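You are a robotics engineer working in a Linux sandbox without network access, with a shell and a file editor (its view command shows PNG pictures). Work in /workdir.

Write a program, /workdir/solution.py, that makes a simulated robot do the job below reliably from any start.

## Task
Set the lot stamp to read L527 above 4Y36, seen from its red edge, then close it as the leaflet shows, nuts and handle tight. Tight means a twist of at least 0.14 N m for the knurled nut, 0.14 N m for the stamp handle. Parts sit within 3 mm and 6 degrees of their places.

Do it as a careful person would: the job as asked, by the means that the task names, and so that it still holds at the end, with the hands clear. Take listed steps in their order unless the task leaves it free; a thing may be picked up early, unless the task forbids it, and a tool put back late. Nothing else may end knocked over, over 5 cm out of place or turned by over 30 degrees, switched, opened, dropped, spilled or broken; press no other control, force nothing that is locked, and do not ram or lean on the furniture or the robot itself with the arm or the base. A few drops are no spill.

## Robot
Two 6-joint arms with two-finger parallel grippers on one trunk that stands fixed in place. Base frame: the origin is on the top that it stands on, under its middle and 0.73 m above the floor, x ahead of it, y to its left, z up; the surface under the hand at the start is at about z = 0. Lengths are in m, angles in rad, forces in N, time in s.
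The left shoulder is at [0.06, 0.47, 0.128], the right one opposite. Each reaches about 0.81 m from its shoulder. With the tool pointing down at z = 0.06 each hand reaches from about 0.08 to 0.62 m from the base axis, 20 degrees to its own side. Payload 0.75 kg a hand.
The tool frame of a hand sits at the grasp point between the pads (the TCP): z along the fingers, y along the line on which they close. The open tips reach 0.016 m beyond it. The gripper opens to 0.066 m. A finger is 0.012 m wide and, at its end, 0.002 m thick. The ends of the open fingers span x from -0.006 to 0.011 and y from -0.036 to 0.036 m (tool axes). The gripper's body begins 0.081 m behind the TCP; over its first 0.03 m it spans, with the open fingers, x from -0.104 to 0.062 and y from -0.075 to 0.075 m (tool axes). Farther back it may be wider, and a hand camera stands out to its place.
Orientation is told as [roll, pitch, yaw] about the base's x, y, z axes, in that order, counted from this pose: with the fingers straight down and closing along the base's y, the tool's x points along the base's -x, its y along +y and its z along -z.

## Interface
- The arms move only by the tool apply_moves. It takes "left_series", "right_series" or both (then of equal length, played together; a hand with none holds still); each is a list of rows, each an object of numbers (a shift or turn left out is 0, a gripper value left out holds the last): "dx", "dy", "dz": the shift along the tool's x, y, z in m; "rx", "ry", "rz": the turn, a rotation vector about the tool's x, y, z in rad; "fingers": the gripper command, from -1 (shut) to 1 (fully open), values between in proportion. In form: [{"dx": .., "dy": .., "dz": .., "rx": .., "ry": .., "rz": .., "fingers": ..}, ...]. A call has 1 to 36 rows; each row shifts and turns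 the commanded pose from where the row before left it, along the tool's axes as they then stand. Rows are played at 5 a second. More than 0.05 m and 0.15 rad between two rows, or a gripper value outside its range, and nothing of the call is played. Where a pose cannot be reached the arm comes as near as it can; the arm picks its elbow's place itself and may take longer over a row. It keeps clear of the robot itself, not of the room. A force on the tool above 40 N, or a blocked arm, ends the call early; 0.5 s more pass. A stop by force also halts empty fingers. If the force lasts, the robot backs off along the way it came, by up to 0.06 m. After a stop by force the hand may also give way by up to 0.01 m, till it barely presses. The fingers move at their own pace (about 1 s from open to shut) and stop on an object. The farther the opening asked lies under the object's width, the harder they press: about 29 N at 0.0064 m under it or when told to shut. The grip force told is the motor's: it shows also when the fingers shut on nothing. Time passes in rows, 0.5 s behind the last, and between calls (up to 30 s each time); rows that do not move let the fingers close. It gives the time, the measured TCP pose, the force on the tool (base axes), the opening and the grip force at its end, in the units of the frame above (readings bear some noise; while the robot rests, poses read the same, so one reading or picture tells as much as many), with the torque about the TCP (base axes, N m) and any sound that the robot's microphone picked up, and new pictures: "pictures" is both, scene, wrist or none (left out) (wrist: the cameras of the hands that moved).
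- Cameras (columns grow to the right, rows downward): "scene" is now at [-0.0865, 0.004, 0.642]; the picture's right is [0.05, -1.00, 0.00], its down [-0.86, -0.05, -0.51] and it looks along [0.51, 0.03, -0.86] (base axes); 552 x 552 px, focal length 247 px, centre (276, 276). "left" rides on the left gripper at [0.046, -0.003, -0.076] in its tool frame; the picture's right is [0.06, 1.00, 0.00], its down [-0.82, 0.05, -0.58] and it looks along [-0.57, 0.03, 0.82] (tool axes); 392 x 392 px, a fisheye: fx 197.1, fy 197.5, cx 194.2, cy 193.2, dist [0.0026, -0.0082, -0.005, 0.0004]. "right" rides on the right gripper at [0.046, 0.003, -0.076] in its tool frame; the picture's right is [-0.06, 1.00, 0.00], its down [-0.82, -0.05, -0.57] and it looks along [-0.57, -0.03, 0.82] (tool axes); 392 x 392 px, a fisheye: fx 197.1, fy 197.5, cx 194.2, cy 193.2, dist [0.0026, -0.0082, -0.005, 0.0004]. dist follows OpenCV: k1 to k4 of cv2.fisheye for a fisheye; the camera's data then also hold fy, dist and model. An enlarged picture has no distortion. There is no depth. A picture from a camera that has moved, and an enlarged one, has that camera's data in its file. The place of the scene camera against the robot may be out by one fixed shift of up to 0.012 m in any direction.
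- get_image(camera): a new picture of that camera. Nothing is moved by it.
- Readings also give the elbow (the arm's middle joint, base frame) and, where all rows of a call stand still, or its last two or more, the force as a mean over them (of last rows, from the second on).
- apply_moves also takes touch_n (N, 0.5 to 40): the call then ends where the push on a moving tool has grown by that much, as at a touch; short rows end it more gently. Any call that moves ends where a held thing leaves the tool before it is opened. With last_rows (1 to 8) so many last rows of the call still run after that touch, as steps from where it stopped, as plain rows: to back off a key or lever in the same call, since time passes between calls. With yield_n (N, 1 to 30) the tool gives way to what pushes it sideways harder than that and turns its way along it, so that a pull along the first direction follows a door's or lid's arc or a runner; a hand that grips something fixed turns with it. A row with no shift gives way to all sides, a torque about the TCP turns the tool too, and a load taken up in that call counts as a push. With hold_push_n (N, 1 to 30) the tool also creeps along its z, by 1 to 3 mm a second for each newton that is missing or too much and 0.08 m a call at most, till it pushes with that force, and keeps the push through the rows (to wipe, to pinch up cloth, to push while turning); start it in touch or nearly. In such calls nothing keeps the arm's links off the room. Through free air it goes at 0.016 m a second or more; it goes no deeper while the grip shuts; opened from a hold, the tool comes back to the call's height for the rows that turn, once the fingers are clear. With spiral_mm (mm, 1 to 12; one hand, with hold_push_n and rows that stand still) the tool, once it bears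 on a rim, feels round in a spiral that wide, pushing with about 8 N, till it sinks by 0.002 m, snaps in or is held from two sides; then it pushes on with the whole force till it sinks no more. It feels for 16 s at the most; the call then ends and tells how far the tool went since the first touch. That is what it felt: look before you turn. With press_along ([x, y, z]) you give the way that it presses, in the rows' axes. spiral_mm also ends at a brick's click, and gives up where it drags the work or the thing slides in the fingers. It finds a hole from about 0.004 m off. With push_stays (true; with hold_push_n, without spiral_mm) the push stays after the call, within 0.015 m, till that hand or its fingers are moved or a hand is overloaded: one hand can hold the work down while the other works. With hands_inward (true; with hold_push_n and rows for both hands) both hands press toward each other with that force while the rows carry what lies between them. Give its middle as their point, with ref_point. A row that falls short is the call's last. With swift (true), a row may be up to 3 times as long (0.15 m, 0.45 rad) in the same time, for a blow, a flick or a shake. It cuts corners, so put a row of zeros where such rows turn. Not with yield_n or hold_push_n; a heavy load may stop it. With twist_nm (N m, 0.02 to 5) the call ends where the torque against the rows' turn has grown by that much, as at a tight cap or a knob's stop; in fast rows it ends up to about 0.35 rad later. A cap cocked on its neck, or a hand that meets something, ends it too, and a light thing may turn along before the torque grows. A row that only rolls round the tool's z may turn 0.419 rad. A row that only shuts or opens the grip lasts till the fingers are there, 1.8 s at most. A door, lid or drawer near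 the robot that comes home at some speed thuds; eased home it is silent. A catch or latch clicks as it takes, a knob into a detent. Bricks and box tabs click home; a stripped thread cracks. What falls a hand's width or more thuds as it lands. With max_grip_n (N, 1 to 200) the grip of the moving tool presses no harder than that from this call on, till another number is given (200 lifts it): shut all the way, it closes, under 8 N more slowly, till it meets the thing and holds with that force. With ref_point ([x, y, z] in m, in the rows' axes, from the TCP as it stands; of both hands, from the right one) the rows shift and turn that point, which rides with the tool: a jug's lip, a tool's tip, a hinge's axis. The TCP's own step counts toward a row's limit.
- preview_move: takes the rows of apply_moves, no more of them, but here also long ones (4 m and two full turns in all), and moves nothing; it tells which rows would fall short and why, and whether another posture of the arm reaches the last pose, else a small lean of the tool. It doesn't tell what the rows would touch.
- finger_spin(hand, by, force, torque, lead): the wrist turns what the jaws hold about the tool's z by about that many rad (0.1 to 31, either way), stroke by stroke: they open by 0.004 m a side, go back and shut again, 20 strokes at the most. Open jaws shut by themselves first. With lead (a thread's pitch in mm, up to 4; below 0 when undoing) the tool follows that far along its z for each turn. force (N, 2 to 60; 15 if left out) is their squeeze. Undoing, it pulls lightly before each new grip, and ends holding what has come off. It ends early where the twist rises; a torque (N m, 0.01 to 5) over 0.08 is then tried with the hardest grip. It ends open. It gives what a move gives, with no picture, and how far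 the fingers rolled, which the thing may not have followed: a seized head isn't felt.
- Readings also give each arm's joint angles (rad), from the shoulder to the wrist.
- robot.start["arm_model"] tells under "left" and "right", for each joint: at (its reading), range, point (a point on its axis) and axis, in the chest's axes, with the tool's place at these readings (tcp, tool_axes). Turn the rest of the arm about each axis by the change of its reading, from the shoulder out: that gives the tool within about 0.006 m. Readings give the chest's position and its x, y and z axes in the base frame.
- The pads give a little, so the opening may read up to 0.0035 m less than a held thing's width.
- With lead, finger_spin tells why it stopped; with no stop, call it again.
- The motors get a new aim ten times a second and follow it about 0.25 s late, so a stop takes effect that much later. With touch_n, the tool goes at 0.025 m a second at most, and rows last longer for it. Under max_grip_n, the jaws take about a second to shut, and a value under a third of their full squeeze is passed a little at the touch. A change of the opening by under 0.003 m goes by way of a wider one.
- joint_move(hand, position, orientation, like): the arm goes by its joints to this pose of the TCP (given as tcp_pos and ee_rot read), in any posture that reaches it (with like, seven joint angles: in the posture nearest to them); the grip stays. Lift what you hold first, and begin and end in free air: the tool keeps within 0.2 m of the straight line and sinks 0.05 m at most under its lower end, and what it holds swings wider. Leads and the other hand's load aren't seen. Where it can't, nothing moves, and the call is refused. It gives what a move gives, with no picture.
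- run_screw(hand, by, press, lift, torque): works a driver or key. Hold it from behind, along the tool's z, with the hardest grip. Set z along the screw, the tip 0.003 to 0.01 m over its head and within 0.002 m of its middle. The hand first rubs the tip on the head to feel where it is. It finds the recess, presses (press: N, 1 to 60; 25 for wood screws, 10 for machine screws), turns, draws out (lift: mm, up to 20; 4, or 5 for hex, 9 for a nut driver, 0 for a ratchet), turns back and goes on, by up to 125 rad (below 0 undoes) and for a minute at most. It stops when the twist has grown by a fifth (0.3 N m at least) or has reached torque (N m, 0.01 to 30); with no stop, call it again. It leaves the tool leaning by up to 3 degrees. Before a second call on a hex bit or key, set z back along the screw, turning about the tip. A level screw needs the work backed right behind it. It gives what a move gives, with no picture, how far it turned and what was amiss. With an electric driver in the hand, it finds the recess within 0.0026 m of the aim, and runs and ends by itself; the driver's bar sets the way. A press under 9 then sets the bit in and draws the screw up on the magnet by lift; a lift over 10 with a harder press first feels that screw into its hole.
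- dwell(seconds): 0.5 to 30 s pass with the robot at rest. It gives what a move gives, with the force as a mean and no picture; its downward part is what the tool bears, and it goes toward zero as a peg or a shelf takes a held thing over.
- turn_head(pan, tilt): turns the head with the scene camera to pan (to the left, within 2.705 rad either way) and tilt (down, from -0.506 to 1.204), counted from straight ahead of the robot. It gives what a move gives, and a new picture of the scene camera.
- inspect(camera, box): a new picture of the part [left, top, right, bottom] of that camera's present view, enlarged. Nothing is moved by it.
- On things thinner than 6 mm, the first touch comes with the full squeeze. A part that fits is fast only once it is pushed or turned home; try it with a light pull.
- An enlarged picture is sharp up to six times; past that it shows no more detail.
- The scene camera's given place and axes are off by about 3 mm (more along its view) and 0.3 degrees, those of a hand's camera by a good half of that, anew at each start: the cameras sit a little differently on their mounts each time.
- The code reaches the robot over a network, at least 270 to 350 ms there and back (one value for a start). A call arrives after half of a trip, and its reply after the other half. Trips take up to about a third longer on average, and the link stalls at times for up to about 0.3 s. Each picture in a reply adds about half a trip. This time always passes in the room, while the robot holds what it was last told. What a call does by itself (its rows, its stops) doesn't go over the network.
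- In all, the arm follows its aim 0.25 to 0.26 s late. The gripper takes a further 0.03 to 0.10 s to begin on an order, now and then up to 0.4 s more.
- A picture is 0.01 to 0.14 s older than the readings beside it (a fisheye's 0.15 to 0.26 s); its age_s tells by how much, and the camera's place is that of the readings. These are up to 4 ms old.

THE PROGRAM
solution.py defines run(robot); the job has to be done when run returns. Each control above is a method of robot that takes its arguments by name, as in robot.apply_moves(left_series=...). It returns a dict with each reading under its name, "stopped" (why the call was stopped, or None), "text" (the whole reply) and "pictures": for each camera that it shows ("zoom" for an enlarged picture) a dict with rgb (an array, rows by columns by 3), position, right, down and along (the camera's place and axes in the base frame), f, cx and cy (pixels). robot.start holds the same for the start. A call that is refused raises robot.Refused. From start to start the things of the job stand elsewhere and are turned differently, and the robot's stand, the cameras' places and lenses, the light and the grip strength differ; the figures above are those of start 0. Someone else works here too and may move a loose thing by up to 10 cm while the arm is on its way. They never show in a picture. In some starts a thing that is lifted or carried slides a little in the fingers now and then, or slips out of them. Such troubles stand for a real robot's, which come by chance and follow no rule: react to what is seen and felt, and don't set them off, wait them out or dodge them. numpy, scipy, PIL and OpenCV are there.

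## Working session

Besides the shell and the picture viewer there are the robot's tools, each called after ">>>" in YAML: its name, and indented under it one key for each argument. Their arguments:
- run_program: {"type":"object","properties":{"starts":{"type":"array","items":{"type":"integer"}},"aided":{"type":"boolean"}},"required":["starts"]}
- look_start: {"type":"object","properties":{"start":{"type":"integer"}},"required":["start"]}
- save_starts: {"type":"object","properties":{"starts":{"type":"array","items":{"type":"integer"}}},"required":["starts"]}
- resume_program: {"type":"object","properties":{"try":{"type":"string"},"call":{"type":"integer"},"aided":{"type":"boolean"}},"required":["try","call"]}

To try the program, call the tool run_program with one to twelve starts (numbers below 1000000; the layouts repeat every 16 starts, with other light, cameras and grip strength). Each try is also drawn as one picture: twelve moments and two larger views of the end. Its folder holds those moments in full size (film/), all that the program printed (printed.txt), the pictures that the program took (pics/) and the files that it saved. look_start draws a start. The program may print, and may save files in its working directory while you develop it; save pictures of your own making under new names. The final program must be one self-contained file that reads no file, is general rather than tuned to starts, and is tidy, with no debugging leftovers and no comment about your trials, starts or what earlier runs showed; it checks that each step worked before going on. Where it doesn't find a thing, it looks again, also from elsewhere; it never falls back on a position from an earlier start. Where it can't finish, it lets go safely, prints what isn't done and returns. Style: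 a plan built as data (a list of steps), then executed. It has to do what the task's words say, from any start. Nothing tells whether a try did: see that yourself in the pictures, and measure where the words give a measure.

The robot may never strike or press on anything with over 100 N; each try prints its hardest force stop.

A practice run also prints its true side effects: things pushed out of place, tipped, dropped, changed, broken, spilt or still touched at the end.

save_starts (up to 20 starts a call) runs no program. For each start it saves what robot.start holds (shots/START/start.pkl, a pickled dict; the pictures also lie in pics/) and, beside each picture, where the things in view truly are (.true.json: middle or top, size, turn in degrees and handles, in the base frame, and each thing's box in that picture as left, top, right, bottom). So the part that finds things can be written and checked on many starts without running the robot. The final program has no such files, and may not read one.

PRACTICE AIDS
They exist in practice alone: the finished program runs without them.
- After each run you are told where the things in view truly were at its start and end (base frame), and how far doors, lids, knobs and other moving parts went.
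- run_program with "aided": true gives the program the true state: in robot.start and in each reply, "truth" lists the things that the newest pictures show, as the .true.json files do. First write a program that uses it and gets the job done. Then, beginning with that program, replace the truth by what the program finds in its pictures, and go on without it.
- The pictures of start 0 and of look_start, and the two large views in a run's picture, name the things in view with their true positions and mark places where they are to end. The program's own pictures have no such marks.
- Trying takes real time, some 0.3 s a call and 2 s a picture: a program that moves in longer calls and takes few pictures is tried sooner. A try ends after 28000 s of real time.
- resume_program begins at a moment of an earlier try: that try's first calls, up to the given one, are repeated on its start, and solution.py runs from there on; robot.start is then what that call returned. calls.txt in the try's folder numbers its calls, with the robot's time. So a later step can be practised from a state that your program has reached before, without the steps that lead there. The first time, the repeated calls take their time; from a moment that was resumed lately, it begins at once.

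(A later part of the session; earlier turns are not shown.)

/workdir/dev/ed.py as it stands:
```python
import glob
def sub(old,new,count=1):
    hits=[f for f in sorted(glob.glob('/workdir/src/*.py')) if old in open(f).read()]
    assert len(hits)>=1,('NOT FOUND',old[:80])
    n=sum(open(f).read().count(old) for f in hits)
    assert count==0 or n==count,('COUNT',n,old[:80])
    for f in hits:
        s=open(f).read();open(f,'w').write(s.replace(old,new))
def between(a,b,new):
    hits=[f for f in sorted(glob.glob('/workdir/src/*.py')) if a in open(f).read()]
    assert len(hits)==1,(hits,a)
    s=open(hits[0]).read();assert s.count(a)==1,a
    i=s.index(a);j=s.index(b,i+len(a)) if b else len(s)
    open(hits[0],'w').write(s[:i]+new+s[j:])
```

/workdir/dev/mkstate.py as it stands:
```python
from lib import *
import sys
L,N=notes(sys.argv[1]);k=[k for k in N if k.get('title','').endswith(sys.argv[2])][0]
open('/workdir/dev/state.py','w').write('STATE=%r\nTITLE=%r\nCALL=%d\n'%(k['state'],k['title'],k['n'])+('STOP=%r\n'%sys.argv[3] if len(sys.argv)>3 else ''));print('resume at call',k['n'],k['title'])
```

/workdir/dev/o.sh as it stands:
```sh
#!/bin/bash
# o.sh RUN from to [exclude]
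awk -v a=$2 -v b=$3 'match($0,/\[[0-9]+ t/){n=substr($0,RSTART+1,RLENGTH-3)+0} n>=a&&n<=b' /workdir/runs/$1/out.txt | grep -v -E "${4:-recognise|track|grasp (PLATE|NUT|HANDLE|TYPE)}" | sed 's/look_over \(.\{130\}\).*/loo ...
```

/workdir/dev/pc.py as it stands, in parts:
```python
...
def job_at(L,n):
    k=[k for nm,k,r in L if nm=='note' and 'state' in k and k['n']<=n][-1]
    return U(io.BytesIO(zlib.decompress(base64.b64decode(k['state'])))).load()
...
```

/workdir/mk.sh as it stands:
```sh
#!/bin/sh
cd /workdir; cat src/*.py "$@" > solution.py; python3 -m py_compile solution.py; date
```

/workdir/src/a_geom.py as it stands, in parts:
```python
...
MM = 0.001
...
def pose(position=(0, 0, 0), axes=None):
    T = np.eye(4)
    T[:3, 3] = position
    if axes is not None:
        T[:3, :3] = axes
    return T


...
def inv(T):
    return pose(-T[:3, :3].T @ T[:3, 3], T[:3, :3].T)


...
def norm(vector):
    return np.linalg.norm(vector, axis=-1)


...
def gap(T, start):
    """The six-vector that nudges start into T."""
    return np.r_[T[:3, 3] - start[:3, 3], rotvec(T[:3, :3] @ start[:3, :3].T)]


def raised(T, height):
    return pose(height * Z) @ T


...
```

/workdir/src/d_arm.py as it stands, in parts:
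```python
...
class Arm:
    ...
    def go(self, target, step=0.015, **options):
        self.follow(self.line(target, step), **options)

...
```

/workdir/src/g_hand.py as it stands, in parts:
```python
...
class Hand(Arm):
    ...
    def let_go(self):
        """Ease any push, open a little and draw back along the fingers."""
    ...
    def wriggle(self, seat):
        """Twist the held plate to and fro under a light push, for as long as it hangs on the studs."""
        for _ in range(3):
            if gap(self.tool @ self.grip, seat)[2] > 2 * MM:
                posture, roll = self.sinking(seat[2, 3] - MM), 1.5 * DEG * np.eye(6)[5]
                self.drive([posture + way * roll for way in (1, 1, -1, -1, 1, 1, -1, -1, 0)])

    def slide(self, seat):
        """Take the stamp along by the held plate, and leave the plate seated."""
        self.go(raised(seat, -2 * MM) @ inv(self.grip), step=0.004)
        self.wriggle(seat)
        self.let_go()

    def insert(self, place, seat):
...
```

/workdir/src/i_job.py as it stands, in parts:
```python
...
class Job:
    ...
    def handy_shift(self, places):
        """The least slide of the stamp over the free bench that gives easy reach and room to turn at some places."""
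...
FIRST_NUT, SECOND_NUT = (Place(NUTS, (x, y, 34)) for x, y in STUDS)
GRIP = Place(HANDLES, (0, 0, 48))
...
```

>>> run_program:
  starts: [180,181,182,183,184,185,186,187,188,189,190,191]

```text
start 180: the program ran to its end; ended at 2272 s after 1177 calls; force stops 0; side effects: none; picture: runs/028_start180/film.png
truly, at the start (base frame, m): stamp frame middle [0.184, 0.011, 0.024], turned -29.0 degrees; two type middle [0.463, 0.14, 0.014], turned -59.0 degrees; three type middle [0.127, 0.247, 0.014], turned 114.0 degrees; four type middle [0.393, 0.458, 0.022], turned 29.0 degrees; five type middle [0.512, 0.38, 0.022], turned -151.0 degrees; six type middle [0.19, 0.204, 0.014], turned -73.0 degrees; seven type middle [0.41, 0.149, 0.014], turned 129.0 degrees; letter l type middle [0.33, 0.157, 0.014], turned 75.0 degrees; letter y type middle [0.437, 0.491, 0.014], turned 81.0 degrees; stamp back plate middle [0.244, -0.217, 0.024], turned 99.0 degrees; knurled nut middle [0.466, -0.287, 0.015], turned -110.0 degrees; knurled nut middle [0.411, 0.083, 0.007], turned -35.0 degrees; stamp handle middle [0.407, -0.446, 0.037], turned 12.0 degrees; lot stamp parts board middle [0.37, -0.341, 0.004], turned -92.0 degrees; nine type middle [0.383, 0.235, 0.022], turned -90.0 degrees; eight type middle [0.383, 0.295, 0.022], turned -90.0 degrees
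truly, at the end (base frame, m): stamp frame middle [0.185, 0.013, 0.024], turned -29.0 degrees; two type middle [0.207, 0.028, 0.015], turned -29.0 degrees; three type middle [0.185, -0.01, 0.015], turned -29.0 degrees; four type middle [0.145, 0.012, 0.015], turned -29.0 degrees; six type middle [0.205, -0.021, 0.015], turned -29.0 degrees; seven type middle [0.226, 0.017, 0.015], turned -29.0 degrees; letter l type middle [0.166, 0.05, 0.015], turned -29.0 degrees; letter y type middle [0.165, 0.001, 0.015], turned -29.0 degrees; stamp back plate middle [0.186, 0.015, 0.045], turned 151.0 degrees; knurled nut middle [0.24, -0.016, 0.041], turned 22.0 degrees; knurled nut middle [0.132, 0.045, 0.042], turned -35.0 degrees; stamp handle middle [0.186, 0.015, 0.078], turned 59.0 degrees; blue jersey middle [0.142, -0.79, 0.022], its own corners (two of the hem, then the upper outer ends) [[0.192, -0.767, 0.003], [0.138, -0.796, 0.002], [0.109, -0.728, 0.001], [0.185, -0.905, 0.002]], the middle of its top edge [0.096, -0.825, 0.002], 22% lying open; letter m type middle [0.298, 0.355, 0.022], turned -90.0 degrees; lot stamp parts board middle [0.37, -0.341, 0.004], turned -92.0 degrees; lot stamp parts board middle [0.383, 0.325, 0.007], turned -90.0 degrees
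Could not set the 2: the type 2 is not where it was.
The stamp is set and closed.

start 181: the program ran to its end; ended at 2190 s after 1119 calls; force stops 0; side effects: none; picture: runs/028_start181/film.png
truly, at the start (base frame, m): stamp frame middle [0.159, -0.067, 0.024], turned -28.0 degrees; two type middle [0.382, 0.361, 0.022], turned -64.0 degrees; three type middle [0.411, 0.491, 0.014], turned 97.0 degrees; four type middle [0.359, 0.408, 0.022], turned 176.0 degrees; five type middle [0.107, 0.141, 0.014], turned 77.0 degrees; six type middle [0.307, 0.492, 0.014], turned -32.0 degrees; seven type middle [0.217, 0.254, 0.022], turned 15.0 degrees; letter l type middle [0.453, 0.441, 0.014], turned 42.0 degrees; letter y type middle [0.406, 0.076, 0.014], turned 141.0 degrees; stamp back plate middle [0.227, -0.272, 0.024], turned -94.0 degrees; knurled nut middle [0.397, -0.074, 0.007], turned -170.0 degrees; knurled nut middle [0.435, -0.031, 0.007], turned -115.0 degrees; stamp handle middle [0.383, -0.402, 0.037], turned 102.0 degrees; nine type middle [0.333, 0.185, 0.022], turned -90.0 degrees; eight type middle [0.333, 0.245, 0.022], turned -90.0 degrees; lot stamp parts board middle [0.333, 0.275, 0.007], turned -90.0 degrees
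truly, at the end (base frame, m): stamp frame middle [0.163, -0.068, 0.024], turned -28.0 degrees; two type middle [0.184, -0.053, 0.015], turned -28.0 degrees; three type middle [0.163, -0.091, 0.015], turned -28.0 degrees; four type middle [0.123, -0.07, 0.015], turned -28.0 degrees; five type middle [0.164, -0.042, 0.015], turned -28.0 degrees; six type middle [0.184, -0.102, 0.015], turned -28.0 degrees; seven type middle [0.204, -0.064, 0.015], turned -28.0 degrees; letter y type middle [0.143, -0.081, 0.015], turned -28.0 degrees; stamp back plate middle [0.164, -0.067, 0.045], turned -28.0 degrees; knurled nut middle [0.109, -0.037, 0.041], turned 137.0 degrees; knurled nut middle [0.218, -0.096, 0.041], turned -140.0 degrees; stamp handle middle [0.164, -0.067, 0.078], turned 148.0 degrees; lot stamp parts board middle [0.329, -0.38, 0.004], turned -88.0 degrees; letter m type middle [0.248, 0.305, 0.022], turned -90.0 degrees; blue jersey middle [0.092, -0.84, 0.022], its own corners (two of the hem, then the upper outer ends) [[0.142, -0.817, 0.003], [0.088, -0.846, 0.002], [0.059, -0.778, 0.001], [0.135, -0.955, 0.002]], the middle of its top edge [0.046, -0.875, 0.002], 22% lying open; lot stamp parts board middle [0.333, 0.275, 0.007], turned -90.0 degrees
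The stamp is set and closed.

start 182: the program ran to its end; ended at 2276 s after 1139 calls; force stops 0; side effects: none; picture: runs/028_start182/film.png
truly, at the start (base frame, m): stamp frame middle [0.36, -0.074, 0.024], turned -91.0 degrees; two type middle [0.204, 0.452, 0.022], turned 52.0 degrees; three type middle [0.452, 0.061, 0.014], turned -116.0 degrees; four type middle [0.526, 0.474, 0.014], turned 76.0 degrees; five type middle [0.32, 0.072, 0.014], turned -50.0 degrees; six type middle [0.089, 0.251, 0.014], turned 30.0 degrees; seven type middle [0.397, 0.062, 0.014], turned -157.0 degrees; letter l type middle [0.449, 0.378, 0.022], turned -79.0 degrees; letter y type middle [0.551, 0.399, 0.014], turned 173.0 degrees; stamp back plate middle [0.336, -0.416, 0.024], turned 116.0 degrees; knurled nut middle [0.179, -0.243, 0.015], turned 66.0 degrees; knurled nut middle [0.452, -0.264, 0.015], turned 119.0 degrees; stamp handle middle [0.113, -0.136, 0.029], turned 42.0 degrees; nine type middle [0.333, 0.235, 0.022], turned -90.0 degrees; lot stamp leaflet middle [0.583, 0.01, 0.133], turned -90.0 degrees; eight type middle [0.333, 0.295, 0.022], turned -90.0 degrees
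truly, at the end (base frame, m): stamp frame middle [0.361, -0.072, 0.024], turned -92.0 degrees; two type middle [0.384, -0.085, 0.015], turned -92.0 degrees; three type middle [0.341, -0.083, 0.015], turned -92.0 degrees; five type middle [0.385, -0.061, 0.015], turned -92.0 degrees; seven type middle [0.383, -0.108, 0.015], turned -92.0 degrees; letter l type middle [0.386, -0.039, 0.015], turned -92.0 degrees; stamp back plate middle [0.363, -0.072, 0.045], turned 88.0 degrees; knurled nut middle [0.36, -0.134, 0.041], turned 32.0 degrees; knurled nut middle [0.365, -0.011, 0.041], turned -142.0 degrees; stamp handle middle [0.363, -0.072, 0.078], turned 10.0 degrees; letter m type middle [0.248, 0.355, 0.022], turned -90.0 degrees; blue jersey middle [0.092, -0.79, 0.022], its own corners (two of the hem, then the upper outer ends) [[0.142, -0.767, 0.003], [0.088, -0.796, 0.002], [0.059, -0.728, 0.001], [0.135, -0.905, 0.002]], the middle of its top edge [0.046, -0.825, 0.002], 22% lying open; lot stamp parts board middle [0.333, 0.325, 0.007], turned -90.0 degrees; lot stamp parts board middle [0.309, -0.316, 0.004], turned -94.0 degrees; eight type middle [0.333, 0.295, 0.022], turned -90.0 degrees
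The stamp is set and closed.

start 183: the program ran to its end; ended at 2260 s after 1195 calls; force stops 0; side effects: none; picture: runs/028_start183/film.png
truly, at the start (base frame, m): stamp frame middle [0.196, -0.01, 0.024], turned -10.0 degrees; two type middle [0.54, 0.341, 0.014], turned -112.0 degrees; three type middle [0.303, 0.246, 0.022], turned 179.0 degrees; four type middle [0.452, 0.303, 0.022], turned 178.0 degrees; five type middle [0.083, 0.262, 0.014], turned -117.0 degrees; six type middle [0.239, 0.209, 0.014], turned 176.0 degrees; seven type middle [0.491, 0.305, 0.014], turned 122.0 degrees; letter l type middle [0.247, 0.53, 0.014], turned -28.0 degrees; letter y type middle [0.288, 0.589, 0.014], turned 87.0 degrees; stamp back plate middle [0.388, -0.093, 0.021], turned -179.0 degrees; knurled nut middle [0.39, 0.103, 0.007], turned -128.0 degrees; knurled nut middle [0.131, -0.185, 0.007], turned -178.0 degrees; stamp handle middle [0.351, -0.286, 0.037], turned -73.0 degrees; lot stamp parts board middle [0.333, -0.255, 0.004], turned -90.0 degrees; nine type middle [0.333, 0.285, 0.022], turned -90.0 degrees; eight type middle [0.333, 0.345, 0.022], turned -90.0 degrees
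truly, at the end (base frame, m): stamp frame middle [0.197, -0.011, 0.024], turned -12.0 degrees; three type middle [0.204, -0.033, 0.015], turned -12.0 degrees; four type middle [0.159, -0.023, 0.015], turned -12.0 degrees; five type middle [0.19, 0.014, 0.015], turned -12.0 degrees; six type middle [0.226, -0.039, 0.015], turned -12.0 degrees; seven type middle [0.235, 0.004, 0.015], turned -12.0 degrees; letter l type middle [0.168, 0.019, 0.015], turned -12.0 degrees; letter y type middle [0.182, -0.028, 0.015], turned -12.0 degrees; stamp back plate middle [0.197, -0.01, 0.045], turned 167.0 degrees; knurled nut middle [0.258, -0.023, 0.041], turned 91.0 degrees; knurled nut middle [0.136, 0.004, 0.041], turned -13.0 degrees; stamp handle middle [0.197, -0.01, 0.078], turned -37.0 degrees; letter m type middle [0.248, 0.405, 0.022], turned -90.0 degrees; blue jersey middle [0.091, -0.74, 0.022], its own corners (two of the hem, then the upper outer ends) [[0.141, -0.717, 0.003], [0.087, -0.746, 0.002], [0.059, -0.678, 0.001], [0.135, -0.855, 0.002]], the middle of its top edge [0.046, -0.775, 0.002], 22% lying open; lot stamp parts board middle [0.333, 0.375, 0.007], turned -90.0 degrees; eight type middle [0.333, 0.345, 0.022], turned -90.0 degrees
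The stamp is set and closed.

start 184: the program ran to its end; ended at 2053 s after 1035 calls; force stops 0; side effects: none; picture: runs/028_start184/film.png
truly, at the start (base frame, m): stamp frame middle [0.172, -0.028, 0.024], turned -63.0 degrees; two type middle [0.333, -0.022, 0.014], turned 99.0 degrees; three type middle [0.42, 0.333, 0.022], turned -5.0 degrees; four type middle [0.103, 0.265, 0.014], turned 112.0 degrees; five type middle [0.246, 0.533, 0.014], turned -47.0 degrees; six type middle [0.299, 0.153, 0.014], turned -106.0 degrees; seven type middle [0.331, 0.233, 0.022], turned -24.0 degrees; letter l type middle [0.398, 0.089, 0.014], turned -63.0 degrees; letter y type middle [0.224, 0.417, 0.022], turned 171.0 degrees; stamp back plate middle [0.438, -0.286, 0.023], turned -24.0 degrees; knurled nut middle [0.281, -0.316, 0.015], turned 177.0 degrees; knurled nut middle [0.354, -0.189, 0.015], turned -139.0 degrees; stamp handle middle [0.298, -0.432, 0.037], turned -8.0 degrees; lot stamp parts board middle [0.283, -0.305, 0.004], turned -90.0 degrees; nine type middle [0.283, 0.235, 0.022], turned -90.0 degrees; lot stamp leaflet middle [0.533, 0.01, 0.133], turned -90.0 degrees
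truly, at the end (base frame, m): stamp frame middle [0.174, -0.025, 0.024], turned -66.0 degrees; two type middle [0.2, -0.026, 0.015], turned -66.0 degrees; four type middle [0.142, -0.002, 0.015], turned -66.0 degrees; five type middle [0.191, -0.006, 0.015], turned -66.0 degrees; six type middle [0.17, -0.065, 0.015], turned -66.0 degrees; seven type middle [0.21, -0.048, 0.015], turned -66.0 degrees; letter l type middle [0.182, 0.016, 0.015], turned -66.0 degrees; letter y type middle [0.151, -0.023, 0.015], turned -66.0 degrees; stamp back plate middle [0.175, -0.024, 0.045], turned 114.0 degrees; knurled nut middle [0.201, -0.081, 0.042], turned -141.0 degrees; knurled nut middle [0.151, 0.032, 0.041], turned 131.0 degrees; stamp handle middle [0.175, -0.024, 0.078], turned 77.0 degrees; letter m type middle [0.198, 0.355, 0.022], turned -90.0 degrees; lot stamp parts board middle [0.283, 0.325, 0.007], turned -90.0 degrees; eight type middle [0.283, 0.295, 0.022], turned -90.0 degrees; carton of grey buttons middle [0.597, -0.535, 0.495], turned -92.0 degrees
Could not set the Y: the type Y is not where it was.
The stamp is set and closed.

start 185: the program ran to its end; ended at 2258 s after 1141 calls; force stops 0; side effects: none; picture: runs/028_start185/film.png
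truly, at the start (base frame, m): stamp frame middle [0.217, 0.12, 0.024], turned -128.0 degrees; two type middle [0.466, 0.373, 0.022], turned 36.0 degrees; three type middle [0.384, 0.561, 0.014], turned -109.0 degrees; four type middle [0.372, 0.324, 0.022], turned -43.0 degrees; five type middle [0.397, 0.082, 0.014], turned -40.0 degrees; six type middle [0.366, 0.164, 0.014], turned -2.0 degrees; seven type middle [0.358, 0.203, 0.011], turned -180.0 degrees; letter l type middle [0.22, 0.274, 0.022], turned 136.0 degrees; letter y type middle [0.54, 0.415, 0.014], turned -98.0 degrees; stamp back plate middle [0.249, -0.368, 0.024], turned -141.0 degrees; knurled nut middle [0.213, -0.233, 0.015], turned 80.0 degrees; knurled nut middle [0.355, -0.063, 0.007], turned 92.0 degrees; stamp handle middle [0.254, -0.094, 0.029], turned -111.0 degrees; nine type middle [0.333, 0.285, 0.022], turned -90.0 degrees; eight type middle [0.333, 0.345, 0.022], turned -90.0 degrees; lot stamp parts board middle [0.333, 0.375, 0.007], turned -90.0 degrees
truly, at the end (base frame, m): stamp frame middle [0.22, 0.12, 0.024], turned -133.0 degrees; three type middle [0.197, 0.125, 0.015], turned -133.0 degrees; four type middle [0.228, 0.158, 0.015], turned -132.0 degrees; five type middle [0.245, 0.112, 0.015], turned -132.0 degrees; six type middle [0.181, 0.108, 0.015], turned -133.0 degrees; seven type middle [0.214, 0.078, 0.015], turned -133.0 degrees; letter l type middle [0.261, 0.128, 0.015], turned -133.0 degrees; stamp back plate middle [0.221, 0.118, 0.045], turned -133.0 degrees; knurled nut middle [0.179, 0.073, 0.041], turned -119.0 degrees; knurled nut middle [0.263, 0.164, 0.041], turned -17.0 degrees; stamp handle middle [0.221, 0.118, 0.078], turned -139.0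 degrees; letter m type middle [0.248, 0.405, 0.022], turned -90.0 degrees; blue jersey middle [0.091, -0.74, 0.022], its own corners (two of the hem, then the upper outer ends) [[0.141, -0.717, 0.003], [0.087, -0.746, 0.002], [0.059, -0.678, 0.001], [0.135, -0.855, 0.002]], the middle of its top edge [0.046, -0.775, 0.002], 22% lying open; lot stamp parts board middle [0.333, 0.375, 0.007], turned -90.0 degrees; eight type middle [0.333, 0.345, 0.022], turned -90.0 degrees; nine type middle [0.333, 0.285, 0.022], turned -90.0 degrees
Could not set the Y: the type Y is not where it was.
The stamp is set and closed.

start 186: the program ran to its end; ended at 2153 s after 1103 calls; force stops 0; side effects: none; picture: runs/028_start186/film.png
truly, at the start (base frame, m): stamp frame middle [0.195, 0.037, 0.024], turned -27.0 degrees; two type middle [0.34, 0.136, 0.014], turned -155.0 degrees; three type middle [0.515, 0.352, 0.022], turned -111.0 degrees; four type middle [0.465, 0.117, 0.014], turned 125.0 degrees; five type middle [0.512, 0.198, 0.022], turned 100.0 degrees; six type middle [0.144, 0.273, 0.014], turned 73.0 degrees; seven type middle [0.319, 0.505, 0.009], turned 60.0 degrees; letter l type middle [0.207, 0.174, 0.014], turned -12.0 degrees; letter y type middle [0.34, -0.05, 0.014], turned 96.0 degrees; stamp back plate middle [0.395, -0.393, 0.024], turned -17.0 degrees; knurled nut middle [0.347, -0.197, 0.015], turned 177.0 degrees; knurled nut middle [0.438, 0.008, 0.007], turned 10.0 degrees; stamp handle middle [0.288, -0.129, 0.029], turned -177.0 degrees; nine type middle [0.383, 0.235, 0.022], turned -90.0 degrees; eight type middle [0.383, 0.295, 0.022], turned -90.0 degrees; lot stamp parts board middle [0.383, 0.325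, 0.007], turned -90.0 degrees
truly, at the end (base frame, m): stamp frame middle [0.195, 0.037, 0.024], turned -30.0 degrees; two type middle [0.217, 0.051, 0.015], turned -30.0 degrees; three type middle [0.195, 0.013, 0.015], turned -30.0 degrees; four type middle [0.155, 0.036, 0.015], turned -30.0 degrees; five type middle [0.197, 0.062, 0.015], turned -30.0 degrees; six type middle [0.215, 0.002, 0.015], turned -30.0 degrees; seven type middle [0.237, 0.04, 0.015], turned -30.0 degrees; letter l type middle [0.177, 0.074, 0.015], turned -30.0 degrees; letter y type middle [0.175, 0.025, 0.015], turned -30.0 degrees; stamp back plate middle [0.197, 0.038, 0.045], turned -30.0 degrees; knurled nut middle [0.249, 0.007, 0.041], turned 78.0 degrees; knurled nut middle [0.142, 0.069, 0.041], turned -100.0 degrees; stamp handle middle [0.197, 0.038, 0.078], turned -177.0 degrees; blue jersey middle [0.142, -0.79, 0.022], its own corners (two of the hem, then the upper outer ends) [[0.192, -0.767, 0.003], [0.138, -0.796, 0.002], [0.109, -0.728, 0.001], [0.185, -0.905, 0.002]], the middle of its top edge [0.096, -0.825, 0.002], 22% lying open; letter m type middle [0.298, 0.355, 0.022], turned -90.0 degrees; lot stamp parts board middle [0.361, -0.321, 0.004], turned -91.0 degrees
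The stamp is set and closed.

start 187: the program ran to its end; ended at 2083 s after 1057 calls; force stops 0; side effects: none; picture: runs/028_start187/film.png
truly, at the start (base frame, m): stamp frame middle [0.187, 0.147, 0.024], turned 161.0 degrees; two type middle [0.309, 0.595, 0.014], turned -156.0 degrees; three type middle [0.347, 0.548, 0.009], turned -86.0 degrees; four type middle [0.204, 0.285, 0.014], turned -4.0 degrees; five type middle [0.509, 0.195, 0.014], turned 175.0 degrees; six type middle [0.502, 0.491, 0.022], turned -118.0 degrees; seven type middle [0.428, 0.32, 0.022], turned 90.0 degrees; letter l type middle [0.193, 0.441, 0.014], turned -90.0 degrees; letter y type middle [0.429, 0.205, 0.011], turned -39.0 degrees; stamp back plate middle [0.408, 0.051, 0.016], turned 129.0 degrees; knurled nut middle [0.243, -0.246, 0.015], turned 5.0 degrees; knurled nut middle [0.424, -0.096, 0.007], turned -168.0 degrees; stamp handle middle [0.484, -0.213, 0.037], turned -168.0 degrees; eight type middle [0.383, 0.345, 0.022], turned -90.0 degrees; letter m type middle [0.298, 0.405, 0.022], turned -90.0 degrees; nine type middle [0.383, 0.285, 0.022], turned -90.0 degrees
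truly, at the end (base frame, m): stamp frame middle [0.189, 0.145, 0.024], turned 161.0 degrees; two type middle [0.17, 0.127, 0.015], turned 161.0 degrees; three type middle [0.185, 0.168, 0.015], turned 161.0 degrees; four type middle [0.228, 0.153, 0.015], turned 161.0 degrees; five type middle [0.192, 0.118, 0.015], turned 161.0 degrees; seven type middle [0.149, 0.133, 0.015], turned 161.0 degrees; letter l type middle [0.214, 0.111, 0.015], turned 161.0 degrees; stamp back plate middle [0.189, 0.143, 0.045], turned -19.0 degrees; knurled nut middle [0.129, 0.164, 0.041], turned 134.0 degrees; knurled nut middle [0.247, 0.124, 0.042], turned -87.0 degrees; stamp handle middle [0.189, 0.143, 0.078], turned -171.0 degrees; letter m type middle [0.298, 0.405, 0.022], turned -90.0 degrees; blue jersey middle [0.141, -0.74, 0.022], its own corners (two of the hem, then the upper outer ends) [[0.191, -0.717, 0.003], [0.137, -0.746, 0.002], [0.109, -0.678, 0.001], [0.185, -0.855, 0.002]], the middle of its top edge [0.096, -0.775, 0.002], 22% lying open; lot stamp parts board middle [0.383, 0.375, 0.007], turned -90.0 degrees; eight type middle [0.383, 0.345, 0.022], turned -90.0 degrees; nine type middle [0.383, 0.285, 0.022], turned -90.0 degrees
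The stamp is set and closed.

start 188: the program ran to its end; ended at 2162 s after 1089 calls; force stops 0; side effects: none; picture: runs/028_start188/film.png
truly, at the start (base frame, m): stamp frame middle [0.231, 0.021, 0.024], turned -154.0 degrees; two type middle [0.371, 0.264, 0.022], turned -35.0 degrees; three type middle [0.333, 0.125, 0.014], turned -10.0 degrees; four type middle [0.426, -0.02, 0.014], turned 85.0 degrees; five type middle [0.143, 0.166, 0.014], turned 40.0 degrees; six type middle [0.569, 0.303, 0.014], turned -137.0 degrees; seven type middle [0.366, 0.346, 0.022], turned 44.0 degrees; letter l type middle [0.405, 0.054, 0.014], turned -84.0 degrees; letter y type middle [0.457, 0.319, 0.022], turned 150.0 degrees; stamp back plate middle [0.26, -0.208, 0.022], turned -98.0 degrees; knurled nut middle [0.181, -0.326, 0.015], turned 97.0 degrees; knurled nut middle [0.523, -0.323, 0.007], turned 149.0 degrees; stamp handle middle [0.404, -0.309, 0.037], turned 108.0 degrees; nine type middle [0.324, 0.229, 0.022], turned -92.0 degrees; eight type middle [0.326, 0.289, 0.022], turned -92.0 degrees; lot stamp parts board middle [0.327, 0.319, 0.007], turned -92.0 degrees
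truly, at the end (base frame, m): stamp frame middle [0.229, 0.027, 0.024], turned -160.0 degrees; two type middle [0.226, 0.001, 0.015], turned -160.0 degrees; three type middle [0.211, 0.043, 0.015], turned -160.0 degrees; four type middle [0.254, 0.059, 0.015], turned -160.0 degrees; five type middle [0.248, 0.01, 0.015], turned -160.0 degrees; six type middle [0.189, 0.035, 0.015], turned -160.0 degrees; seven type middle [0.204, -0.007, 0.015], turned -160.0 degrees; letter l type middle [0.269, 0.017, 0.015], turned -160.0 degrees; stamp back plate middle [0.229, 0.027, 0.045], turned 20.0 degrees; knurled nut middle [0.287, 0.047, 0.041], turned 154.0 degrees; knurled nut middle [0.171, 0.005, 0.041], turned 164.0 degrees; stamp handle middle [0.229, 0.027, 0.078], turned 142.0 degrees; letter m type middle [0.243, 0.352, 0.022], turned -92.0 degrees; lot stamp parts board middle [0.322, -0.374, 0.004], turned -95.0 degrees; lot stamp parts board middle [0.327, 0.319, 0.007], turned -92.0 degrees; blue jersey middle [0.092, -0.84, 0.022], its own corners (two of the hem, then the upper outer ends) [[0.142, -0.817, 0.003], [0.088, -0.846, 0.002], [0.059, -0.778, 0.001], [0.135, -0.955, 0.002]], the middle of its top edge [0.046, -0.875, 0.002], 22% lying open
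The stamp is set and closed.

start 189: the program ran to its end; ended at 2565 s after 1286 calls; force stops 0; side effects: none; picture: runs/028_start189/film.png
truly, at the start (base frame, m): stamp frame middle [0.157, 0.027, 0.024], turned 99.0 degrees; two type middle [0.406, 0.505, 0.011], turned 31.0 degrees; three type middle [0.387, 0.537, 0.014], turned -59.0 degrees; four type middle [0.339, 0.326, 0.022], turned 83.0 degrees; five type middle [0.421, 0.064, 0.014], turned 160.0 degrees; six type middle [0.337, 0.122, 0.014], turned -47.0 degrees; seven type middle [0.527, 0.267, 0.022], turned 113.0 degrees; letter l type middle [0.247, 0.331, 0.022], turned -159.0 degrees; letter y type middle [0.331, 0.501, 0.009], turned -75.0 degrees; stamp back plate middle [0.293, -0.178, 0.024], turned -17.0 degrees; knurled nut middle [0.477, 0.048, 0.007], turned -178.0 degrees; knurled nut middle [0.346, -0.373, 0.015], turned -157.0 degrees; stamp handle middle [0.294, -0.348, 0.037], turned -61.0 degrees; nine type middle [0.383, 0.235, 0.022], turned -90.0 degrees; eight type middle [0.383, 0.295, 0.022], turned -90.0 degrees; lot stamp parts board middle [0.383, 0.325, 0.007], turned -90.0 degrees
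truly, at the end (base frame, m): stamp frame middle [0.157, 0.025, 0.024], turned 98.0 degrees; two type middle [0.132, 0.033, 0.015], turned 98.0 degrees; three type middle [0.176, 0.039, 0.015], turned 98.0 degrees; four type middle [0.182, -0.007, 0.015], turned 98.0 degrees; five type middle [0.136, 0.01, 0.015], turned 98.0 degrees; six type middle [0.172, 0.062, 0.015], turned 98.0 degrees; seven type middle [0.129, 0.056, 0.015], turned 98.0 degrees; letter l type middle [0.139, -0.012, 0.015], turned 98.0 degrees; letter y type middle [0.179, 0.016, 0.015], turned 98.0 degrees; stamp back plate middle [0.156, 0.026, 0.045], turned -82.0 degrees; knurled nut middle [0.164, -0.037, 0.041], turned -141.0 degrees; knurled nut middle [0.147, 0.086, 0.041], turned 117.0 degrees; stamp handle middle [0.156, 0.026, 0.078], turned -37.0 degrees; blue jersey middle [0.142, -0.79, 0.022], its own corners (two of the hem, then the upper outer ends) [[0.192, -0.767, 0.003], [0.138, -0.796, 0.002], [0.109, -0.728, 0.001], [0.185, -0.905, 0.002]], the middle of its top edge [0.096, -0.825, 0.002], 22% lying open; letter m type middle [0.298, 0.355, 0.022], turned -90.0 degrees; lot stamp parts board middle [0.383, 0.325, 0.007], turned -90.0 degrees
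Could not set the 5: the type 5 is not where it was.
The stamp is set and closed.

start 190: the program ran to its end; ended at 1875 s after 955 calls; force stops 0; side effects: none; picture: runs/028_start190/film.png
truly, at the start (base frame, m): stamp frame middle [0.241, 0.028, 0.024], turned 180.0 degrees; two type middle [0.503, 0.523, 0.014], turned -143.0 degrees; three type middle [0.481, 0.197, 0.022], turned 165.0 degrees; four type middle [0.26, 0.247, 0.022], turned 89.0 degrees; five type middle [0.338, 0.106, 0.014], turned 144.0 degrees; six type middle [0.378, 0.498, 0.014], turned 135.0 degrees; seven type middle [0.434, 0.332, 0.022], turned -12.0 degrees; letter l type middle [0.26, 0.354, 0.022], turned 57.0 degrees; letter y type middle [0.238, 0.143, 0.014], turned 6.0 degrees; stamp back plate middle [0.209, -0.142, 0.022], turned 93.0 degrees; knurled nut middle [0.455, -0.274, 0.015], turned 37.0 degrees; knurled nut middle [0.418, -0.056, 0.007], turned 17.0 degrees; stamp handle middle [0.393, -0.224, 0.037], turned 164.0 degrees; nine type middle [0.383, 0.235, 0.022], turned -90.0 degrees; eight type middle [0.383, 0.295, 0.022], turned -90.0 degrees; letter m type middle [0.298, 0.355, 0.022], turned -90.0 degrees
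truly, at the end (base frame, m): stamp frame middle [0.241, 0.033, 0.024], turned 177.0 degrees; two type middle [0.228, 0.01, 0.015], turned 177.0 degrees; three type middle [0.231, 0.054, 0.015], turned 177.0 degrees; four type middle [0.277, 0.051, 0.015], turned 177.0 degrees; five type middle [0.251, 0.009, 0.015], turned 177.0 degrees; six type middle [0.207, 0.055, 0.015], turned 177.0 degrees; seven type middle [0.206, 0.011, 0.015], turned 178.0 degrees; letter l type middle [0.275, 0.008, 0.015], turned 178.0 degrees; letter y type middle [0.253, 0.053, 0.015], turned 178.0 degrees; stamp back plate middle [0.241, 0.032, 0.045], turned 178.0 degrees; knurled nut middle [0.179, 0.034, 0.041], turned 69.0 degrees; knurled nut middle [0.303, 0.029, 0.041], turned 134.0 degrees; stamp handle middle [0.241, 0.032, 0.078], turned -32.0 degrees; blue jersey middle [0.142, -0.79, 0.022], its own corners (two of the hem, then the upper outer ends) [[0.192, -0.767, 0.003], [0.138, -0.796, 0.002], [0.109, -0.728, 0.001], [0.185, -0.905, 0.002]], the middle of its top edge [0.096, -0.825, 0.002], 22% lying open; letter m type middle [0.298, 0.355, 0.022], turned -90.0 degrees; lot stamp parts board middle [0.383, 0.325, 0.007], turned -90.0 degrees
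The stamp is set and closed.

start 191: the program ran to its end; ended at 2459 s after 1284 calls; force stops 0; side effects: none; picture: runs/028_start191/film.png
truly, at the start (base frame, m): stamp frame middle [0.168, -0.112, 0.024], turned -173.0 degrees; two type middle [0.029, 0.201, 0.014], turned 101.0 degrees; three type middle [0.067, 0.13, 0.014], turned 81.0 degrees; four type middle [0.402, -0.063, 0.014], turned -100.0 degrees; five type middle [0.34, -0.059, 0.014], turned -36.0 degrees; six type middle [0.28, 0.073, 0.014], turned 54.0 degrees; seven type middle [0.231, 0.175, 0.022], turned 149.0 degrees; letter l type middle [0.423, 0.266, 0.022], turned -116.0 degrees; letter y type middle [0.223, 0.111, 0.014], turned -11.0 degrees; stamp back plate middle [0.201, -0.473, 0.024], turned 84.0 degrees; knurled nut middle [0.365, 0.071, 0.007], turned 97.0 degrees; knurled nut middle [0.321, -0.007, 0.007], turned 110.0 degrees; stamp handle middle [0.189, -0.261, 0.037], turned -133.0 degrees; lot stamp parts board middle [0.283, 0.275, 0.007], turned -90.0 degrees; eight type middle [0.283, 0.245, 0.022], turned -90.0 degrees; letter m type middle [0.198, 0.305, 0.022], turned -90.0 degrees
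truly, at the end (base frame, m): stamp frame middle [0.169, -0.112, 0.024], turned -174.0 degrees; two type middle [0.159, -0.137, 0.015], turned -174.0 degrees; four type middle [0.201, -0.088, 0.015], turned -174.0 degrees; five type middle [0.183, -0.134, 0.015], turned -174.0 degrees; six type middle [0.132, -0.095, 0.015], turned -174.0 degrees; seven type middle [0.137, -0.139, 0.015], turned -174.0 degrees; letter l type middle [0.206, -0.132, 0.015], turned -174.0 degrees; letter y type middle [0.178, -0.09, 0.015], turned -174.0 degrees; stamp back plate middle [0.169, -0.113, 0.045], turned 6.0 degrees; knurled nut middle [0.107, -0.121, 0.041], turned 69.0 degrees; knurled nut middle [0.23, -0.107, 0.041], turned -131.0 degrees; stamp handle middle [0.169, -0.113, 0.078], turned -124.0 degrees; lot stamp parts board middle [0.271, -0.388, 0.004], turned -93.0 degrees; letter m type middle [0.198, 0.305, 0.022], turned -90.0 degrees; carton of grey buttons middle [0.597, -0.585, 0.495], turned -92.0 degrees; carton of brown buttons middle [0.597, -0.494, 0.495], turned -87.0 degrees
Could not put on the back plate: the back plate sits badly in the fingers.
Could not run the first nut nearly down: the nut is not where it was.
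The stamp is set and closed.
```

View /workdir/runs/028_start181/film.png

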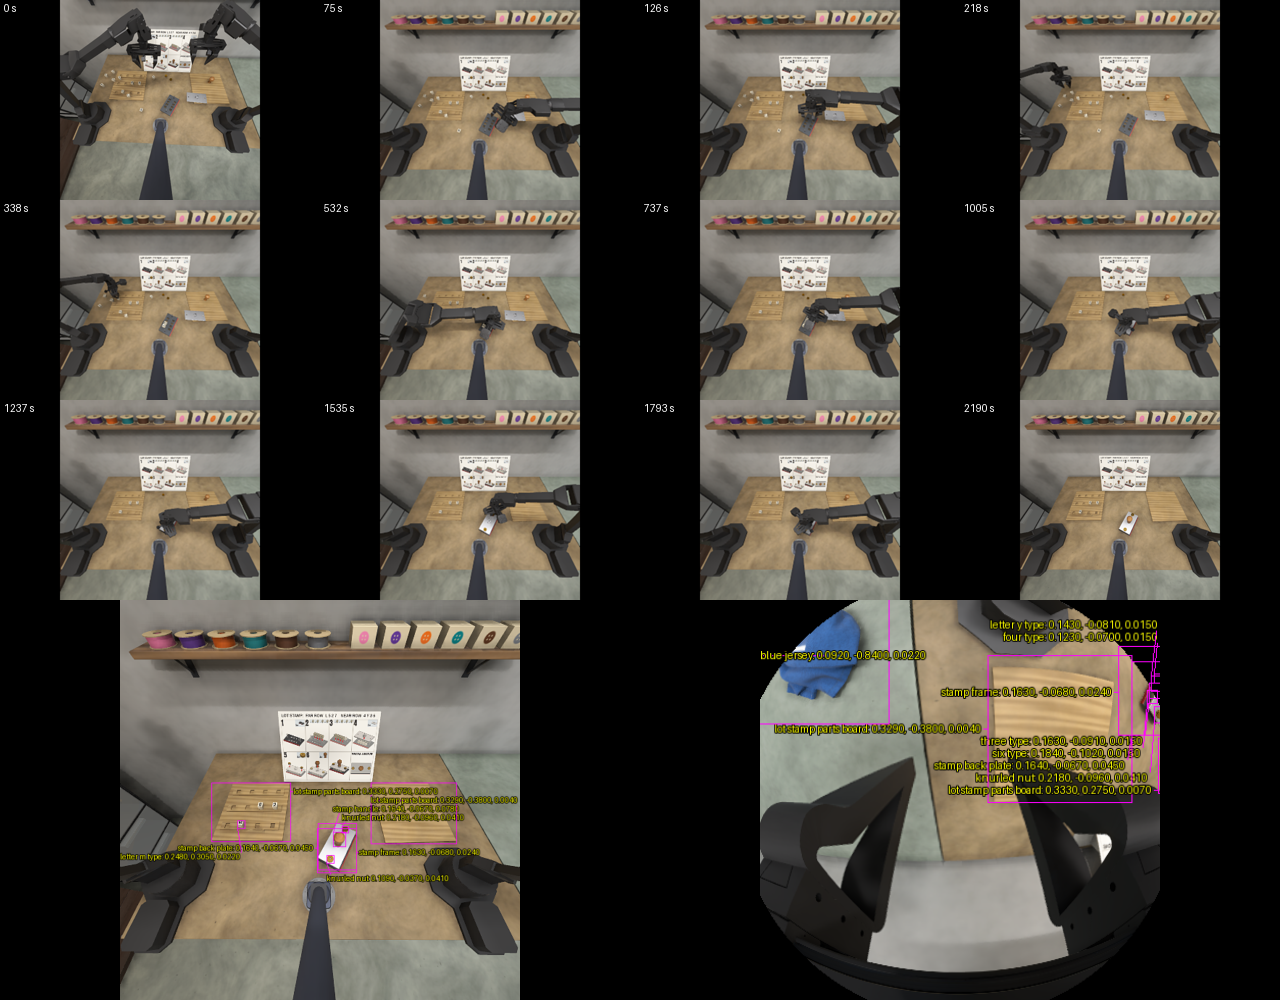

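```bash
cd /workdir && cp solution.py solution_028.py && ls runs/028_start181 && cat runs/028_start181/printed.txt | tail -5 && sed -n '1,3p' runs/028_start181/calls.txt | cut -c1-400
```

```text
calls.txt
film
film.png
pics
printed.txt
solution.py
The stamp is set and closed.
1 0.9 s joint_move
2 2.6 s apply_moves
3 3.6 s joint_move
```

```bash
cd /workdir && grep -n "draw\|slide" runs/027_start163/out.txt | head; cat mkstate.py; cat dev/tracew.py | head -70
```

```text
208:== [485 t966] draw the stamp within easy reach cpu 101


import time as _time, base64, zlib
_G=globals()
def _nm(s): return next((k for k,v in _G.items() if v is s),'?')
def things_of(r):
    tr=r.get('truth') or [];tr=tr['things'] if isinstance(tr,dict) else tr
    return [t for t in tr if 'foot_top_z' in t]
def _extra(r): return [l for l in r['text'].split('\n') if not l.startswith(('time','left_','right_','chest','head','truth','left joints','right joints'))]
def _at(): return '[%d t%.0f]'%(LOG.n,LOG.t)
def _logged(fn):
    def new(view,shape,guesses,reach,spread,others=(),**k):
        f=fn(view,shape,guesses,reach,spread,others,**k);by=sys._getframe(1).f_code.co_name
        if len(view.rgb)<600 and by!='gauge':
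            if by=='examine':by=sys._getframe(2).f_code.co_name
            print('   ',_at(),by,_nm(shape),'m%.2f n%d'%(f.match,f.count),show6(gap(f.pose,guesses[0])))
            LOG.note(tag=_nm(shape),cam=view.camera,pose=f.pose,guesses=guesses,reach=reach,spread=spread,others=[(_nm(s),T) for s,T in others],blur=view.blur,clear=zlib.compress(np.packbits(view.clear).tobytes()),match=f.match,by=by)
        return f
    return new
measure,gauge=_logged(measure),_logged(gauge)
def _true(thing):
    for n,k,r in LOG.log[::-1]:
        if things_of(r):
            c=[t for t in things_of(r) if thing.kind.name in t['name']];t=min(c,key=lambda t:norm(thing.middle-t['centre']),default=None)
            return 'true %s %s y%.0f t%.0f'%(t['name'][:9],(np.array(t['centre'])/MM).round(),t['yaw'],t['tilt']) if t else ''
    return ''
def _after(cls,name,text):
    old=getattr(cls,name)
    def new(s,*a,**k):
        r=old(s,*a,**k);t=text(s,r,*a)
        if t:print('  ',_at(),name,t)
        return r
    setattr(cls,name,new)
def _F(h): return 'o%.1f F%s M%.2f'%(h.opening/MM,np.array(h.reply[h.name+'_force']),h.twist)
def _th(t): return '%s %s y%.0f t%.0f'%(t,(t.middle/MM).round(),yaw_of(t.pose)/DEG,tilt_of(t.pose)/DEG)
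_after(Router,'first_leg',lambda s,g,goals:'%s %s c%.1f side %d lean %d,%d %s'%(_th(s.thing),g.hand.name,g.cost,g.side_room/MM,*[180.5-tilt_of(T@inv(g.grip))/DEG for T in (s.thing.pose,g.target)],'FIT' if g.fitting else g.target[:2,3]))
_after(Hand,'scout',lambda h,r,t:h.name+' '+_th(t)+' '+_true(t))
_after(Hand,'grasp',lambda h,r,t,g,s:_F(h)+show6(gap(h.grip,g)))
_after(Hand,'aim',lambda h,r,m:show6(gap(h.links.forward(h.lowering(m[2,3])+h.offsets)@h.grip,m))+' z%.1f'%(gap(h.tool@h.grip,m)[2]/MM))
_after(Hand,'push_home',lambda h,r,G:'%s %s %s %s'%(h.held.kind.name,r,show6(gap(h.tool@h.grip,G)),_F(h)))
_after(Hand,'sits',lambda h,r,t,p:'%s %s %s'%(r,t,_true(t)))
_M=[]
_after(Hand,'stroke',lambda h,r,t,*a:_M.append('%.0f'%(100*h.twist)))
def _wind(h,r,t,*a):
    s='%s roll %.2f left %.2f z %.1f %s %s M %s'%(r,h.roll,t.thread_left/MM,t.seat[2,3]/MM,_F(h),_true(t),' '.join(_M));_M.clear();return s
_after(Hand,'wind',_wind);_after(Hand,'unscrew',_wind)
_after(Hand,'set_down',lambda h,r,*a:'done')
_after(Arm,'take',lambda h,r,reply:' '.join(_extra(reply))[:200] if LOG.n else '')
_after(Job,'look_over',lambda j,r:'; '.join(_th(t) for t in [j.bench.frame]+j.bench.loose))
_after(Job,'calibrate',lambda j,r,*a:'%s %s %s %s %s'%(j.out.name,j.out.offsets/DEG,show6(gap(j.out.seen_mount,j.out.read_mount)),show6(gap(j.out.mount,j.out.seen_mount)),j.head_error/MM))
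class _P(pickle.Pickler):
    def persistent_id(s,o):
        if o is LOG:return 'LOG'
        if isinstance(o,(Kind,Shape,Place)) or (isinstance(o,type) and _G.get(o.__name__) is o):
            return ('L',LETTERING.index(o)) if isinstance(o,Place) and o.sign else _nm(o)
class _U(pickle.Unpickler):
    def persistent_load(s,i): return LETTERING[i[1]] if isinstance(i,tuple) else _G[i]
_carry=carry_out
def carry_out(job,title,*a):
    keep=[(h.reply,h.lens) for h in job.hands]
    for h in job.hands:h.reply=None;h.lens=dict(h.lens,rgb=[0]*392)
    b=io.BytesIO();_P(b).dump(job);LOG.note(state=base64.b64encode(zlib.compress(b.getvalue())).decode(),title=title)
    for h,k in zip(job.hands,keep):h.reply,h.lens=k
    print('==',_at(),title,'cpu %.0f'%_time.process_time());LOG.save()
    if title==_G.get('STOP'):raise KeyboardInterrupt
    return _carry(job,title,*a)
_run=run
@logged
def run(robot):
    global Job,PLANcat: mkstate.py: No such file or directory
```

```bash
cd /workdir/dev && python3 pc.py 027_start163 486 506 frame; ./o.sh 027_start163 485 510; cat mkstate.py; tail -12 tracew.py; python3 - <<'E'
from pc import *
J=job_at(log('027_start163'),485);print(J.handy_shift([FIRST_NUT,SECOND_NUT,GRIP]))
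for r in('027_start165','023_start149'):
    L=log(r);n=[k['n'] for nm,k,_ in L if nm=='note' and k.get('title','').startswith('draw')] or [k['n'] for nm,k,_ in L if nm=='note' and k.get('title','').startswith('run the first')]
    J=job_at(L,n[0]);print(r,n,J.handy_shift([FIRST_NUT,SECOND_NUT,GRIP]))
E
```

```text
486 0 pad [431.   95.7  80.6] roll -1.29 o37.4 M-0.03 [ 0. -0. -4.] [427.  96.  24.] y-61 t0 
487 16 pad [430.6  96.8  87.4] roll -0.25 o42.2 M0.02 [ 9. -8. -1.] [427.  96.  24.] y-61 t0 
489 4 pad [432.5  97.3  75.4] roll -0.25 o42.2 M0.01 [ 1. -2.  4.] [427.  96.  24.] y-61 t0 
491 4 pad [432.   97.2  76.2] roll -0.24 o42.2 M0.01 [ 10. -11.   0.] [427.  96.  24.] y-61 t0 
492 7 pad [430.8  97.4  42.4] roll -0.25 o42.2 M-0.00 [ 1. -1.  4.] [427.  96.  24.] y-61 t0 
493 2 pad [430.3  96.9  40.7] roll -0.24 o25.2 M-0.03 [-2.  3.  4.] [427.  96.  24.] y-61 t0 
494 9 pad [418.6 113.8  43.6] roll -0.24 o25.2 M0.05 [ 12. -16.  -2.] [417. 112.  24.] y-61 t0 
495 10 pad [419.6 113.7  41.4] roll -0.23 o25.2 M-0.09 [-6.  6.  3.] [417. 112.  24.] y-61 t0 
496 2 pad [419.8 113.6  41.5] roll -0.23 o25.2 M0.00 [-1.  1. -2.] [417. 112.  24.] y-61 t0 
497 2 pad [419.8 113.6  41.7] roll -0.23 o37.0 M-0.05 [ 2. -0. -1.] [417. 112.  24.] y-61 t0 
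498 8 pad [419.3 114.2  77.2] roll -0.23 o37.0 M-0.01 [ 1. -0. -4.] [417. 112.  24.] y-61 t0 
499 0 pad [419.2 113.9  77.7] roll -0.23 o37.0 M0.05 [ 0. -0. -5.] [417. 112.  24.] y-61 t0 
500 8 pad [423.  116.6 139.8] roll 0.01 o50.0 M0.05 [-10.  10.  -4.] [417. 112.  24.] y-61 t0 
503 0 pad [423.2 116.5 139.7] roll 0.01 o50.0 M0.02 [-4.  4. -1.] [417. 112.  24.] y-61 t0 
504 17 pad [227.1  14.2  72.2] roll 0.00 o50.0 M-0.01 [ 1. -2.  3.] [417. 112.  24.] y-61 t0 
506 0 pad [227.   14.4  71.2] roll 0.00 o50.0 M-0.00 [-1.  1.  3.] [417. 112.  24.] y-61 t0 
[485] sits PLATE m0.87 n254 [0.65 -0.17 0.16 | -0.55 -0.41 -0.03]
[485] sits True back plate true stamp bac [429.  97.  45.] y119 t0
== [485] draw the stamp within easy reach cpu 101
[493] grasp o25.2 F[-2.5  2.7  4.3] M-0.03[-0.72 -0.07 -2.01 | 0.27 -0.04 -0.08]
[501] examine_stamp PLATE m0.80 n231 [0.02 0.61 0.47 | -0.05 -0.05 -0.06]
[502] sits PLATE m0.82 n232 [-0.18 0.12 -0.16 | -0.21 -0.31 0.01]
[502] sits True back plate true stamp bac [418. 113.  45.] y119 t0
== [502] run the first nut nearly down cpu 103
[505] scout left nut [225.   8.   7.] y0 t0  [223.   8.   7.] y169 t0
[505] first_leg nut [225.   8.   7.] y0 t0 left c0.1 side 8 lean 0,0 FIT
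from lib import *
import sys
L,N=notes(sys.argv[1]);k=[k for k in N if k.get('title','').endswith(sys.argv[2])][0]
open('/workdir/dev/state.py','w').write('STATE=%r\nTITLE=%r\nCALL=%d\n'%(k['state'],k['title'],k['n'])+('STOP=%r\n'%sys.argv[3] if len(sys.argv)>3 else ''));print('resume at call',k['n'],k['title'])
    if title==_G.get('STOP'):raise KeyboardInterrupt
    return _carry(job,title,*a)
_run=run
@logged
def run(robot):
    global Job,PLAN
    if 'STATE' in _G:
        job=_U(io.BytesIO(zlib.decompress(base64.b64decode(STATE)))).load();LOG.n=CALL;[h.take(robot.start) for h in job.hands];job.bench.__dict__.setdefault('hunches',{})
        PLAN=PLAN[[s[0] for s in PLAN].index(TITLE):];real=Job
        real.__new__=lambda c,*a:job;real.__init__=lambda *a:None
    try:_run(robot)
    except KeyboardInterrupt:pass
[-0.01  0.02  0.  ]
027_start165 [475] [0.02 0.   0.  ]
023_start149 [443] [0.02 0.   0.  ]
```

```bash
cd /workdir/dev && python3 - <<'E'
from ed import *
between('''    def slide(self, seat):''','''    def insert(self, place, seat):''','''    def slide(self, seat):
        """Take the stamp along by the held plate, leading it by as much as it lags, and leave the plate seated."""
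        target, lead = raised(seat, -2 * MM) @ inv(self.grip), np.zeros(3)
        for _ in range(3):
            self.go(pose(lead) @ target, step=0.004)
            lag = gap(target, self.tool)[:3] * [1, 1, 0]
            lead = np.clip(lead + lag, -0.012, 0.012)
            if norm(lag) < 3 * MM:
                break
        self.wriggle(seat)
        self.let_go()

''')
E
python3 mkstate.py 027_start165 "easy reach" "run the second nut down"; cd ..; ./mk.sh dev/logw.py dev/tracew.py dev/state.py
```

```text
resume at call 475 draw the stamp within easy reach
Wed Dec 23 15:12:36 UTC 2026
```

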